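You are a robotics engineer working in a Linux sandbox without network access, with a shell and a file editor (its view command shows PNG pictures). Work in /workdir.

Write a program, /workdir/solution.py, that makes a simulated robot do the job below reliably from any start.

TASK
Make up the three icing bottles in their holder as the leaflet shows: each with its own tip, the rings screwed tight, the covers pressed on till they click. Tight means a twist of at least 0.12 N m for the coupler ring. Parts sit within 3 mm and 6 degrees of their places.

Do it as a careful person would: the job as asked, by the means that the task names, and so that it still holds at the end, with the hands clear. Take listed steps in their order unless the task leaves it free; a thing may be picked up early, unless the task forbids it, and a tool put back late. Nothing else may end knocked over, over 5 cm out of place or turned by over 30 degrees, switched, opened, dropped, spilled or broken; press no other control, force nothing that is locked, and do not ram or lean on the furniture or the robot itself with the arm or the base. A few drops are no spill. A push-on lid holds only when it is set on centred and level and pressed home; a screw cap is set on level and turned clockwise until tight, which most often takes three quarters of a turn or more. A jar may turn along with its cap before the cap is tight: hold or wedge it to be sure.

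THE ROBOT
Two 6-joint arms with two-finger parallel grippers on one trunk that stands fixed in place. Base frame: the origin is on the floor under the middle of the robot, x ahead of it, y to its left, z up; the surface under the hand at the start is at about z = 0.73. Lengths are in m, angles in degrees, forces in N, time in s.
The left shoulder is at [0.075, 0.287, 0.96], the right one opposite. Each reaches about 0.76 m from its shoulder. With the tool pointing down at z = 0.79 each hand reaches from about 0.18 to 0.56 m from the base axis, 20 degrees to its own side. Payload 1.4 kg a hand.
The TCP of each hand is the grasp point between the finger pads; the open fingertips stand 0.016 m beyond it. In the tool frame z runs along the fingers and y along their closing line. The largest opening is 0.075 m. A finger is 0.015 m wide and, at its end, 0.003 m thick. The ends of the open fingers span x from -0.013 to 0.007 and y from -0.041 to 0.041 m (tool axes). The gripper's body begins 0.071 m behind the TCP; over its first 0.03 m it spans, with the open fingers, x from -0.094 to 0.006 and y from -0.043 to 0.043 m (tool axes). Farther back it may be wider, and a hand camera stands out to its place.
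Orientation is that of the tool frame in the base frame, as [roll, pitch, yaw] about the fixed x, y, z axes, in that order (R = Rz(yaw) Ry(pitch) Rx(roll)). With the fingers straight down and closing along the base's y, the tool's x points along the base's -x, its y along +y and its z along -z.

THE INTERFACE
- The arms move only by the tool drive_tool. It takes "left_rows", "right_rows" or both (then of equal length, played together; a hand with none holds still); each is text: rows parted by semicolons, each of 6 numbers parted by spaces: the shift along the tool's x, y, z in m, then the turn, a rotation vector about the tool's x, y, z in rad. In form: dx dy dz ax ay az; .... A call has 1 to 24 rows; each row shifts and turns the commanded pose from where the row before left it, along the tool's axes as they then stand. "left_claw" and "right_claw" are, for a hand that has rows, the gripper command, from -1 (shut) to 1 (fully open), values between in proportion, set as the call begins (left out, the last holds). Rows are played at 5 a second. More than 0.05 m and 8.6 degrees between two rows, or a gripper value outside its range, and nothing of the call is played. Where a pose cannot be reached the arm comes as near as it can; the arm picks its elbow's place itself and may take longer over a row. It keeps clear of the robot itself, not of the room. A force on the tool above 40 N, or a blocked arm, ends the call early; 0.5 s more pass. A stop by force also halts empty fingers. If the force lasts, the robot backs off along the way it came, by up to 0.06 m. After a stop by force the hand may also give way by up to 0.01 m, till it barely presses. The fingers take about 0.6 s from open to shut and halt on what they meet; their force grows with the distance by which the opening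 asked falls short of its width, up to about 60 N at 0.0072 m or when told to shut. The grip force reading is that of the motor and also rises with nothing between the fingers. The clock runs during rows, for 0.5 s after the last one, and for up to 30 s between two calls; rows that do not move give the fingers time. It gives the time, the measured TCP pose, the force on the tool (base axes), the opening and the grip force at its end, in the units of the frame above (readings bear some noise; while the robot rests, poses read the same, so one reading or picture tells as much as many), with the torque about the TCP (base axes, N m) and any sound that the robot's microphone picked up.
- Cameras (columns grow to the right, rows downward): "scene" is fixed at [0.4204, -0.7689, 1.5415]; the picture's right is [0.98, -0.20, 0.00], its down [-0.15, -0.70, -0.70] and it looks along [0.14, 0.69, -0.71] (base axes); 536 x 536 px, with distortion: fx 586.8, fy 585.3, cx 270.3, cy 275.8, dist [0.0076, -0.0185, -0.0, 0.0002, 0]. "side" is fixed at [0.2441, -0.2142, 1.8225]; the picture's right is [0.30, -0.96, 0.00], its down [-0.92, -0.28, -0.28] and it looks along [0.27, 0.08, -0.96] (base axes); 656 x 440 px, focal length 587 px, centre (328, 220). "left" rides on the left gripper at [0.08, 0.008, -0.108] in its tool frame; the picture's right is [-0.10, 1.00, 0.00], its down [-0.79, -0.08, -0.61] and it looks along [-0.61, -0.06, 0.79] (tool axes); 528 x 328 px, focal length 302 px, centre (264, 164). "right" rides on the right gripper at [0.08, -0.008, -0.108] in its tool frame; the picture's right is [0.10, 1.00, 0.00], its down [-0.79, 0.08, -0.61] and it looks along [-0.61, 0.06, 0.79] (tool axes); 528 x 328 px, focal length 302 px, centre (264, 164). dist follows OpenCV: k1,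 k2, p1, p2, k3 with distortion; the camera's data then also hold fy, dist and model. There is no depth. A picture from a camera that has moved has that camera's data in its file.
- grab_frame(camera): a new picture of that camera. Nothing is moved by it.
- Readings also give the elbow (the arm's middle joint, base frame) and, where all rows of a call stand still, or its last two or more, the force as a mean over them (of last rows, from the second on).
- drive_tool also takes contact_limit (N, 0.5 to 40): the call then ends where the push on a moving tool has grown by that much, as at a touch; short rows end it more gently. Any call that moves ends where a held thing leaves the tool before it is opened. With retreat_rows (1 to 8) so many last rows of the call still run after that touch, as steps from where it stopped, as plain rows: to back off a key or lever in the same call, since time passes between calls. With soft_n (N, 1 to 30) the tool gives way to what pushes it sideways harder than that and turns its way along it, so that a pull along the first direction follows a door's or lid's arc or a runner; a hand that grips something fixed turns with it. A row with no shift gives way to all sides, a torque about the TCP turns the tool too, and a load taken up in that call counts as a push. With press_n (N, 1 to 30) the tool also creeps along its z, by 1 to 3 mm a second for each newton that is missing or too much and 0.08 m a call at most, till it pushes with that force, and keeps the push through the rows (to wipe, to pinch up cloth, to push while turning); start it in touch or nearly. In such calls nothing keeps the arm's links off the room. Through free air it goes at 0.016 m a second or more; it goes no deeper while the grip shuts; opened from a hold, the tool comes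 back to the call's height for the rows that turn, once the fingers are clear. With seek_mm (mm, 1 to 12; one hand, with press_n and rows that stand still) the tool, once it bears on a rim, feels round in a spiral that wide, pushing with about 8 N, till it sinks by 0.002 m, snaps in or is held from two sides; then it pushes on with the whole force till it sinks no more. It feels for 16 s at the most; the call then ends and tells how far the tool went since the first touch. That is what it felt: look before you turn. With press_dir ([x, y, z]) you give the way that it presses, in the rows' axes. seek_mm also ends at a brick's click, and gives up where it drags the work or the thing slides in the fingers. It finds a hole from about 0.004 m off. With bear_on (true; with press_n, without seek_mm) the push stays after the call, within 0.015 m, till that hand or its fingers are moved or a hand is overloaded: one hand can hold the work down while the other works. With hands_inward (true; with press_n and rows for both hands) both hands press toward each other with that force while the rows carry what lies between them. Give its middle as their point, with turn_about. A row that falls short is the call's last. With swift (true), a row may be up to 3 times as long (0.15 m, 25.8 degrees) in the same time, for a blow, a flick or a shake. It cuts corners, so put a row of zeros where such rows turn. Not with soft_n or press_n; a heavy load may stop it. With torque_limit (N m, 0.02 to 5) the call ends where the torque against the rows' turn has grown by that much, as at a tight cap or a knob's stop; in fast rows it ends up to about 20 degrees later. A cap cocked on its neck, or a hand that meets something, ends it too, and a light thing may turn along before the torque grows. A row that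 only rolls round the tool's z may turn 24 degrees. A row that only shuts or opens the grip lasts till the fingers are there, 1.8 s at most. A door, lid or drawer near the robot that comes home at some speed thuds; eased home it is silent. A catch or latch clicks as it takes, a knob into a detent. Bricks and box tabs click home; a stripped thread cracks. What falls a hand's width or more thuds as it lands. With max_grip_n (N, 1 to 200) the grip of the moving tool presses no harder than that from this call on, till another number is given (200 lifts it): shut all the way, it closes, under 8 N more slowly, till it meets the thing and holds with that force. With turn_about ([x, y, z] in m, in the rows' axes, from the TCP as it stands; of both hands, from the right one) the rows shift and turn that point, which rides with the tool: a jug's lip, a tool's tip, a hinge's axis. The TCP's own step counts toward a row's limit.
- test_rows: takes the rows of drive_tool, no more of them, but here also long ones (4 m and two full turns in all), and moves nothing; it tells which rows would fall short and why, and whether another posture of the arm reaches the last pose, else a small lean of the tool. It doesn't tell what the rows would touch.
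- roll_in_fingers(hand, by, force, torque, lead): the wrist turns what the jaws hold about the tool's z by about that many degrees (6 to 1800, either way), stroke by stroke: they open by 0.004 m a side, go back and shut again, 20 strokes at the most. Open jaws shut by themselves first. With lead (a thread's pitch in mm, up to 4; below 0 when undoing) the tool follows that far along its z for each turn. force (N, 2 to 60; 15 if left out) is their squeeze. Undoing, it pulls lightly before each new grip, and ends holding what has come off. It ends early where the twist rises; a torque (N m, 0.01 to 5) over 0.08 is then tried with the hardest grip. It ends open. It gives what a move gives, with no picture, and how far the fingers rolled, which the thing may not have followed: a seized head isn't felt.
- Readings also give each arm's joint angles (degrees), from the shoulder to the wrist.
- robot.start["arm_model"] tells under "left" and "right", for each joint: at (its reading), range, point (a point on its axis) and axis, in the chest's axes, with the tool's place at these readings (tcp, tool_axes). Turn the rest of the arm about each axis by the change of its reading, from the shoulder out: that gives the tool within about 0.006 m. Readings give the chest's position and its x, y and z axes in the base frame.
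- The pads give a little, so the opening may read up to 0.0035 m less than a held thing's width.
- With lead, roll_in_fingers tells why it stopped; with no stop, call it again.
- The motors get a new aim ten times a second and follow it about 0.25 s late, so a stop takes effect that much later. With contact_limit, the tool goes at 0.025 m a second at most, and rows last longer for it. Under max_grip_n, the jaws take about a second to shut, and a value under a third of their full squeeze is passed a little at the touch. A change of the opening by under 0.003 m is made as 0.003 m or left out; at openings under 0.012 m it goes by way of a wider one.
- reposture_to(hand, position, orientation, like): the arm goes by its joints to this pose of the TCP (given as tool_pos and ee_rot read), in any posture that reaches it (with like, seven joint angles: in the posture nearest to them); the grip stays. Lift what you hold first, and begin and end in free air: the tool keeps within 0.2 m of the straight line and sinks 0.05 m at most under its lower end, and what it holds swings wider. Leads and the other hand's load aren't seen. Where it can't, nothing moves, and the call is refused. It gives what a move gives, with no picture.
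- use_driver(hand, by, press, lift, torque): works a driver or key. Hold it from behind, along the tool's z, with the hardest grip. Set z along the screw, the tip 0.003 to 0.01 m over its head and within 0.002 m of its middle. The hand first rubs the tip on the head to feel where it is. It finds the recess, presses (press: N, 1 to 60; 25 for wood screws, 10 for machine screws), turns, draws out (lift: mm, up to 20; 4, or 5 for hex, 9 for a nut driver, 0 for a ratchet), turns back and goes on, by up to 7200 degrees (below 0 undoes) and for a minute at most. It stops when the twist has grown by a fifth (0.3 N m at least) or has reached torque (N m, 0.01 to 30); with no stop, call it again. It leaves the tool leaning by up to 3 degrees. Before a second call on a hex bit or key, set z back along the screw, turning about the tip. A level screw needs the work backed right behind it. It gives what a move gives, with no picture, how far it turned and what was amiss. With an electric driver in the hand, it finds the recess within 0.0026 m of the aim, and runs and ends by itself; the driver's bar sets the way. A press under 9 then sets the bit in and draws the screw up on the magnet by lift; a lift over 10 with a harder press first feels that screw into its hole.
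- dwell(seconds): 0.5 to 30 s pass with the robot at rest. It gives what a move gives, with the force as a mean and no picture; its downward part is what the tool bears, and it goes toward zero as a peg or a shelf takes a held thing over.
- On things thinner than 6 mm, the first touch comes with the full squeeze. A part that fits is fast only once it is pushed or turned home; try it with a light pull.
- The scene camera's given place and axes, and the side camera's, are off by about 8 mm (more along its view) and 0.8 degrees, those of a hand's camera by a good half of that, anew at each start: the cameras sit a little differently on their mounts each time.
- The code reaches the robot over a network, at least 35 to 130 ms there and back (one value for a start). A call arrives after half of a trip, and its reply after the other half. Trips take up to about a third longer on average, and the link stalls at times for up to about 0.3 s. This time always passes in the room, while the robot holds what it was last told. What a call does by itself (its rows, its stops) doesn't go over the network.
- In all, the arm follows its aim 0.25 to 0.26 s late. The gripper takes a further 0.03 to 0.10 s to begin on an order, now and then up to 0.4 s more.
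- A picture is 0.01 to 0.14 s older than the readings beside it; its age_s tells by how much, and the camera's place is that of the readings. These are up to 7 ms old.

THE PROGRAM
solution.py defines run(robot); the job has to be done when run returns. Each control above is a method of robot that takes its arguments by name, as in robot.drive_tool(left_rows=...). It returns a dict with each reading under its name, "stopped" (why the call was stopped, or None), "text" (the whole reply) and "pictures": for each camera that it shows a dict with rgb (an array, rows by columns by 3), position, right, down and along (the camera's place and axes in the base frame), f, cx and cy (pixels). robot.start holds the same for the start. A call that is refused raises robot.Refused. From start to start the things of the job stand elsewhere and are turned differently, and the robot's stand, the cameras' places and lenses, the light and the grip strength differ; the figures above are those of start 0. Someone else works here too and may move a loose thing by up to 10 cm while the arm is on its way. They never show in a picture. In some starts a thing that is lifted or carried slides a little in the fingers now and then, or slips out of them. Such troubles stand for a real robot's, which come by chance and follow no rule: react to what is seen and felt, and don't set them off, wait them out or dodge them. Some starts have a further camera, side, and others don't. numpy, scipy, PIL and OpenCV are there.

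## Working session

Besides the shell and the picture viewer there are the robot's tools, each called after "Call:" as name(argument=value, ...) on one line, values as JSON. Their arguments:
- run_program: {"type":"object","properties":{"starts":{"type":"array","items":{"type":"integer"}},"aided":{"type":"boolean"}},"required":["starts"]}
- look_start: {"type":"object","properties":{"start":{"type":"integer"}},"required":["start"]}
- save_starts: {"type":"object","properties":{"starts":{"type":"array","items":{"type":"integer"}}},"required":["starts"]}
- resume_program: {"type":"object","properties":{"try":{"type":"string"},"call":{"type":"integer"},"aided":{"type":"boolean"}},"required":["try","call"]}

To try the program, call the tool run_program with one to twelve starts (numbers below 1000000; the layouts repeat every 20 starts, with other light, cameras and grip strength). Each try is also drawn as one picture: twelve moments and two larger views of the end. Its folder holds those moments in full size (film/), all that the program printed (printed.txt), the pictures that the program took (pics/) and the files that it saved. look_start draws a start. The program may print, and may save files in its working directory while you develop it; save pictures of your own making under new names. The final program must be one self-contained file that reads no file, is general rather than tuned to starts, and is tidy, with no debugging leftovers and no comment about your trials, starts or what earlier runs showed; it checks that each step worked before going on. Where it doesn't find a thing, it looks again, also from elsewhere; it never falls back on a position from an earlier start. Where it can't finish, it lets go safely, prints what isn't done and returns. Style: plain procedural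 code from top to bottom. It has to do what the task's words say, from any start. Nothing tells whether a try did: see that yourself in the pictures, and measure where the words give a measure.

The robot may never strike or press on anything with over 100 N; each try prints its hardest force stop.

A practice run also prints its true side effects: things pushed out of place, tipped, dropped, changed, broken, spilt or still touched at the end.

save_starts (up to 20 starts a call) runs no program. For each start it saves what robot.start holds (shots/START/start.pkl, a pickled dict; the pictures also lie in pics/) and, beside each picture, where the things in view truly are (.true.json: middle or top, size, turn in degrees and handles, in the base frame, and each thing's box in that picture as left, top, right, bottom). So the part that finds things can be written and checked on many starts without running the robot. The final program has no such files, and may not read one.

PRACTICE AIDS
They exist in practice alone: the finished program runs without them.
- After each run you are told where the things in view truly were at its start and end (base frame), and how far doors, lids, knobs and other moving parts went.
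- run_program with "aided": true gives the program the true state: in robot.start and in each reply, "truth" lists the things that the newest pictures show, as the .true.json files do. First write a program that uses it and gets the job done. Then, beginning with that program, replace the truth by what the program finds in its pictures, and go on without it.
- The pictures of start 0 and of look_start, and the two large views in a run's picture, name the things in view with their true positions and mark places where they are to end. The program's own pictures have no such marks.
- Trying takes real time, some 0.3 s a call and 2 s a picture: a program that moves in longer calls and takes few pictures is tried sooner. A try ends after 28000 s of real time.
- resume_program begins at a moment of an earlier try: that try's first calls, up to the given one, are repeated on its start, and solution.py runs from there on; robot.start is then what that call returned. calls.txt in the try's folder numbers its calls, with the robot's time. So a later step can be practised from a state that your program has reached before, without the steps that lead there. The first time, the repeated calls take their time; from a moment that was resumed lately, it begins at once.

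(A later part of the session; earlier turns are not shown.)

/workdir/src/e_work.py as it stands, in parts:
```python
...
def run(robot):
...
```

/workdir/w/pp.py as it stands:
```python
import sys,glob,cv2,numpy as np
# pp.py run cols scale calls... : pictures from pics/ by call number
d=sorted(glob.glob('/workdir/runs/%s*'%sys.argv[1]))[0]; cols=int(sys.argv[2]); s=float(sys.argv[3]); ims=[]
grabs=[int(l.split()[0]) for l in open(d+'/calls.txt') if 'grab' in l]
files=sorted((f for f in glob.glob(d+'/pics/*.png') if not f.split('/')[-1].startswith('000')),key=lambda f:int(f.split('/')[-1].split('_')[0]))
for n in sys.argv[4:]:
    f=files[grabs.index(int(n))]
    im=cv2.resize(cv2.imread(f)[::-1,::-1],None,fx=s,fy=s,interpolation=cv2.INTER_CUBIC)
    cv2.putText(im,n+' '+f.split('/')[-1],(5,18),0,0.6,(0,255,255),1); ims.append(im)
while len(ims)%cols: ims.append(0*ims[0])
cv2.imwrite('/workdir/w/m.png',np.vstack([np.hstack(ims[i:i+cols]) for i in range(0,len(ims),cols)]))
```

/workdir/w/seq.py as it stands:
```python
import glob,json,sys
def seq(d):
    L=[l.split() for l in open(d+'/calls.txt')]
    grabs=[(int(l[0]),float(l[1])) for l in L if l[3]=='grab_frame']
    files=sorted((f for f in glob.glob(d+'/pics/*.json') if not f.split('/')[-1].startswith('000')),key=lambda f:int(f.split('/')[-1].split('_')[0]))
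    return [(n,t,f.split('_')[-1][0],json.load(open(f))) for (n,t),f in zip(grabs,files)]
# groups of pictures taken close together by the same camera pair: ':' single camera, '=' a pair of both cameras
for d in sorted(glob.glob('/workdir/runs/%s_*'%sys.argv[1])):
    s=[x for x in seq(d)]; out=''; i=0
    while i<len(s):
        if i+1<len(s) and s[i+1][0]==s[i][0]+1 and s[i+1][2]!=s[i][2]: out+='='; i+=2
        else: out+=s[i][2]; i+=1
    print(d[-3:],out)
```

View /workdir/w/ends.png

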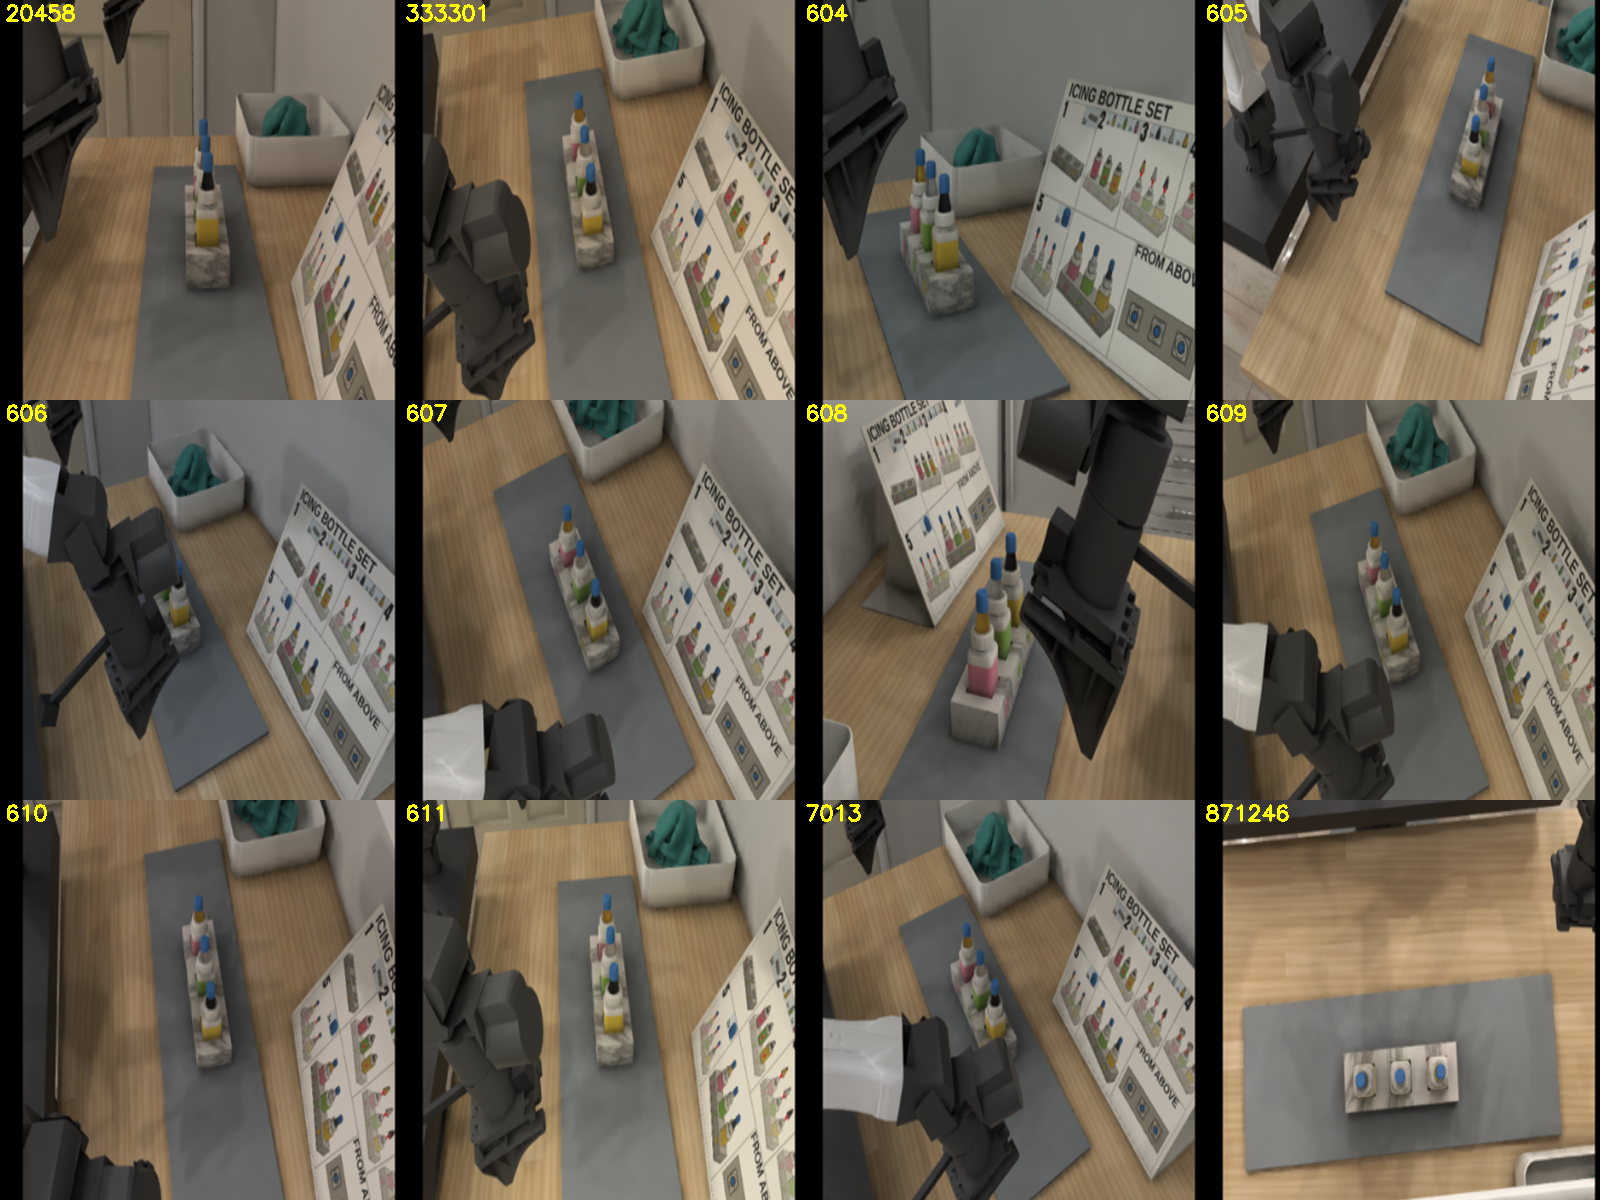

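```bash
cd /workdir; python3 - <<'EOF'
import sys,subprocess,cv2,numpy as np; sys.argv=['x','none']
exec(open('/workdir/w/seq.py').read())
def tokens(r):
    s=seq('/workdir/runs/058_start'+r); out=[]; i=0
    while i<len(s):
        if i+1<len(s) and s[i+1][0]==s[i][0]+1 and s[i+1][2]!=s[i][2]: out.append(('=',s[i][0])); i+=2
        else: out.append((s[i][2],s[i][0])); i+=1
    return out
rows=[]
for r,pat,idx in (('20458','===rrrrlrrrr===',(5,6,7,8)),('333301','rrrllllrllll===',(5,6,7,8)),('608','===rrrrlrrrr====',(5,6,7,8)),('610','rrrllllrllll===',(5,6,7,8)),('611','rrrllllrllll===',(5,6,7,8)),('871246','===lll=llll===',(4,5,6,7)),('871246','===rrrrr===',(3,4,5,6))):
    t=tokens(r); k=''.join(c for c,_ in t).index(pat); calls=[str(t[k+i][1]) for i in idx]; print(r,calls)
    subprocess.run(['python3','w/pp.py','058_start'+r,'4','0.7']+calls); im=cv2.imread('w/m.png'); cv2.putText(im,r,(5,im.shape[0]-8),0,0.7,(0,255,0),2); rows.append(im)
cv2.imwrite('w/m.png',np.vstack(rows))
EOF
```

```text
20458 ['839', '843', '845', '850']
333301 ['38', '41', '43', '48']
608 ['314', '319', '321', '326']
610 ['37', '42', '44', '49']
611 ['38', '43', '45', '50']
871246 ['77', '89', '94', '99']
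871246 ['192', '198', '200', '206']
```

View /workdir/w/m.png

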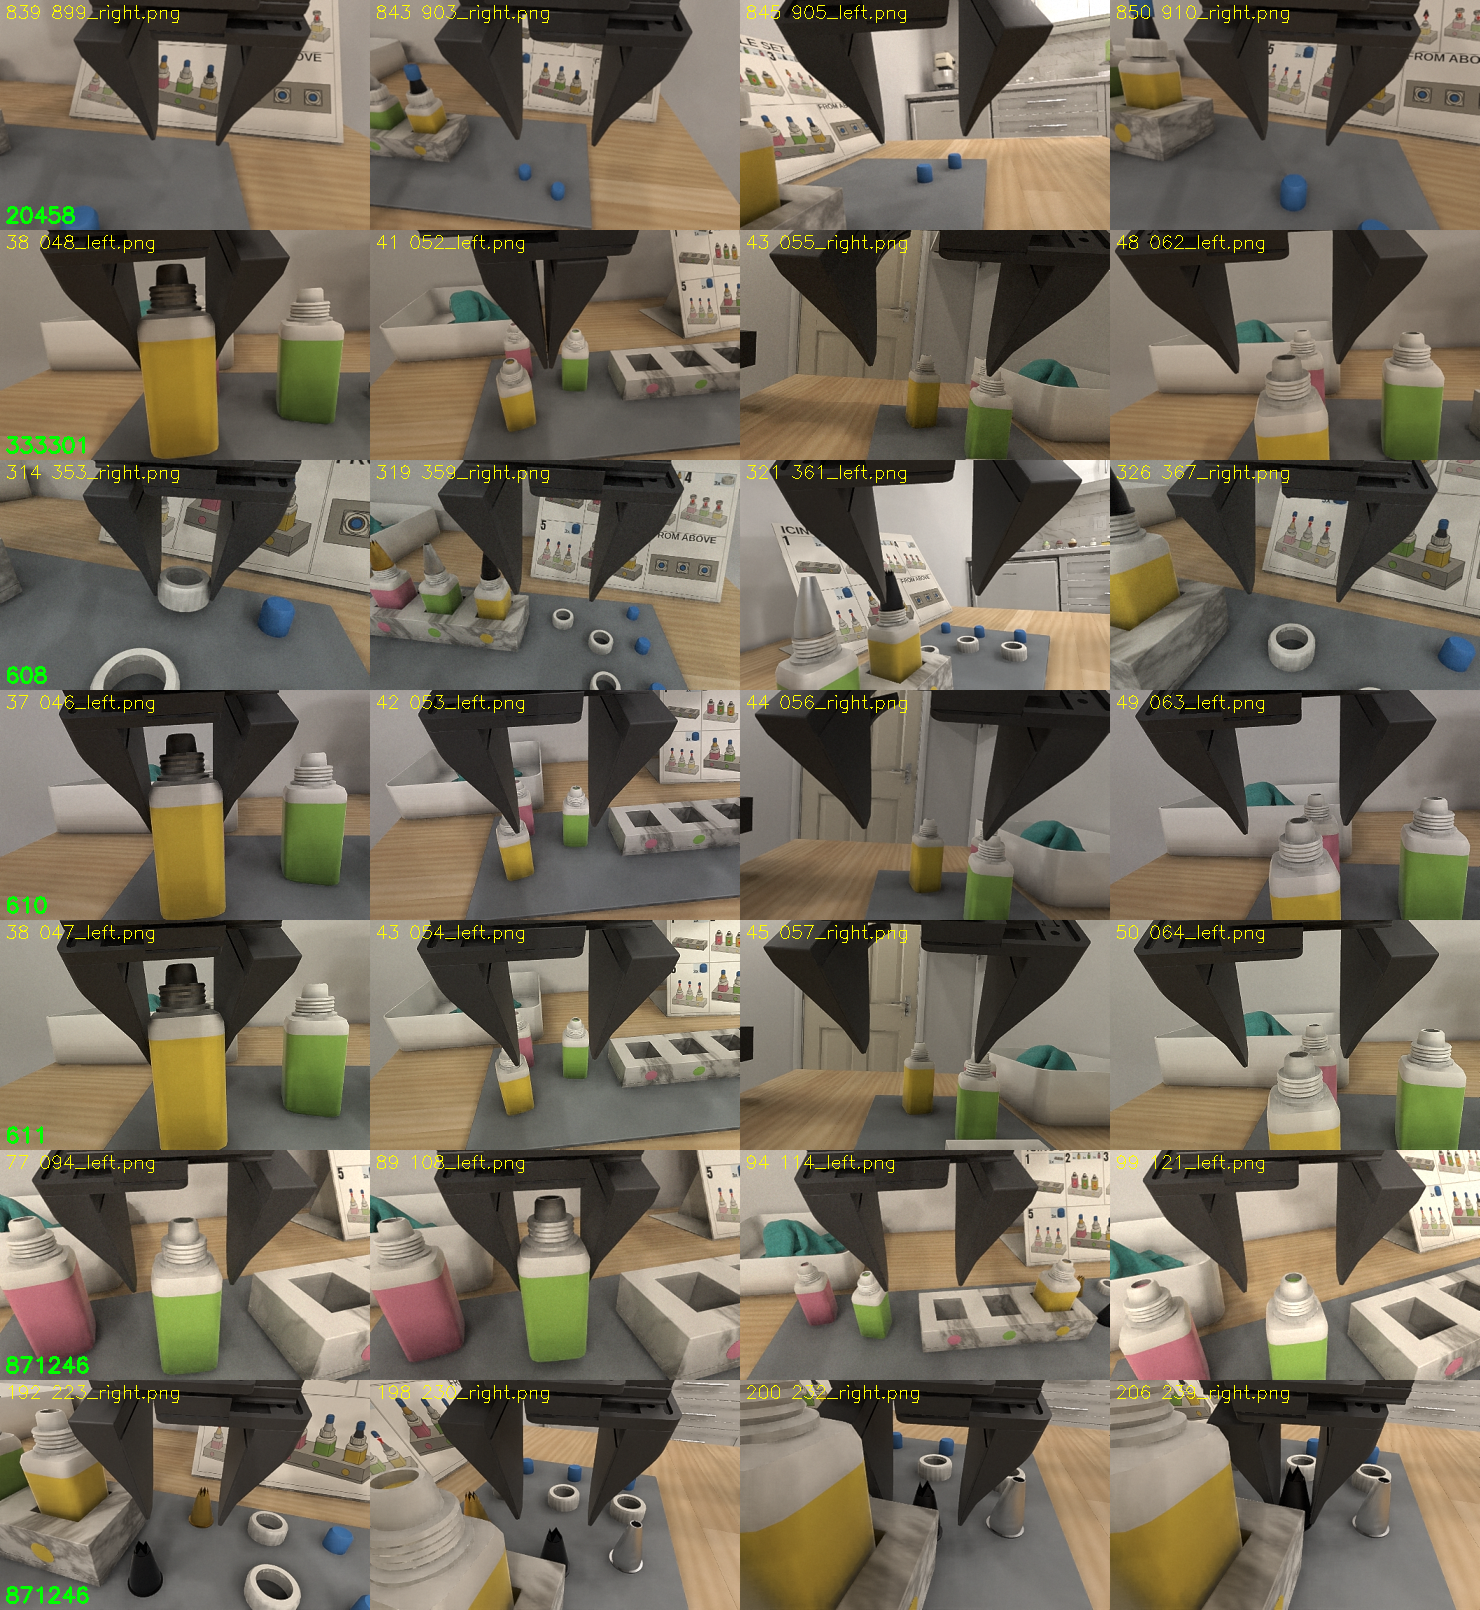

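```bash
cd /workdir; python3 - <<'EOF'
import sys,glob; sys.argv=['x','none']
exec(open('/workdir/w/seq.py').read())
for d in sorted(glob.glob('/workdir/runs/05[78]_*')):
    s=seq(d); runs=[]; cur=[]; i=0
    while i<len(s):
        if i+1<len(s) and s[i+1][0]==s[i][0]+1 and s[i+1][2]!=s[i][2]: cur.append(s[i][0]); i+=2
        else:
            if len(cur)>4: runs.append(cur)
            cur=[]; i+=1
    if runs: print(d.split('/')[-1],[[b-a for a,b in zip(r,r[1:])] for r in runs])
EOF
cmp solution.py runs/058_start871246/solution.py && echo "solution.py is the tested file"; tail -20 solution.py
```

```text
057_start518 [[3, 32, 3, 14, 5]]
057_start519 [[3, 29, 3, 23, 3, 18, 5]]
058_start604 [[3, 20, 3, 7, 3, 8, 3, 9, 5]]
058_start605 [[3, 23, 3, 11, 3, 12, 5]]
058_start609 [[3, 32, 3, 6, 5]]
058_start610 [[3, 32, 3, 9, 5]]
solution.py is the tested file


def run(robot):
    world = new_world(robot)
    parts = None
    try:
        survey(world)
        parts = list_parts(world)
        fit_all(world, parts)
        park(world)
    except (Trouble, NotFound, robot.Refused) as trouble:
        print("Stopped:", trouble)
        left = [f"{thing['name']} onto the {thing['seat']['parent']['name']}"
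                for thing in parts or () if not thing["done"]]
        print("Not done:", "the whole job" if parts is None else ", ".join(left) or "nothing")
        try:
            free_hands(world)
            park(world)
        except (Trouble, robot.Refused) as trouble:
            print("The hands are not clear:", trouble)
```

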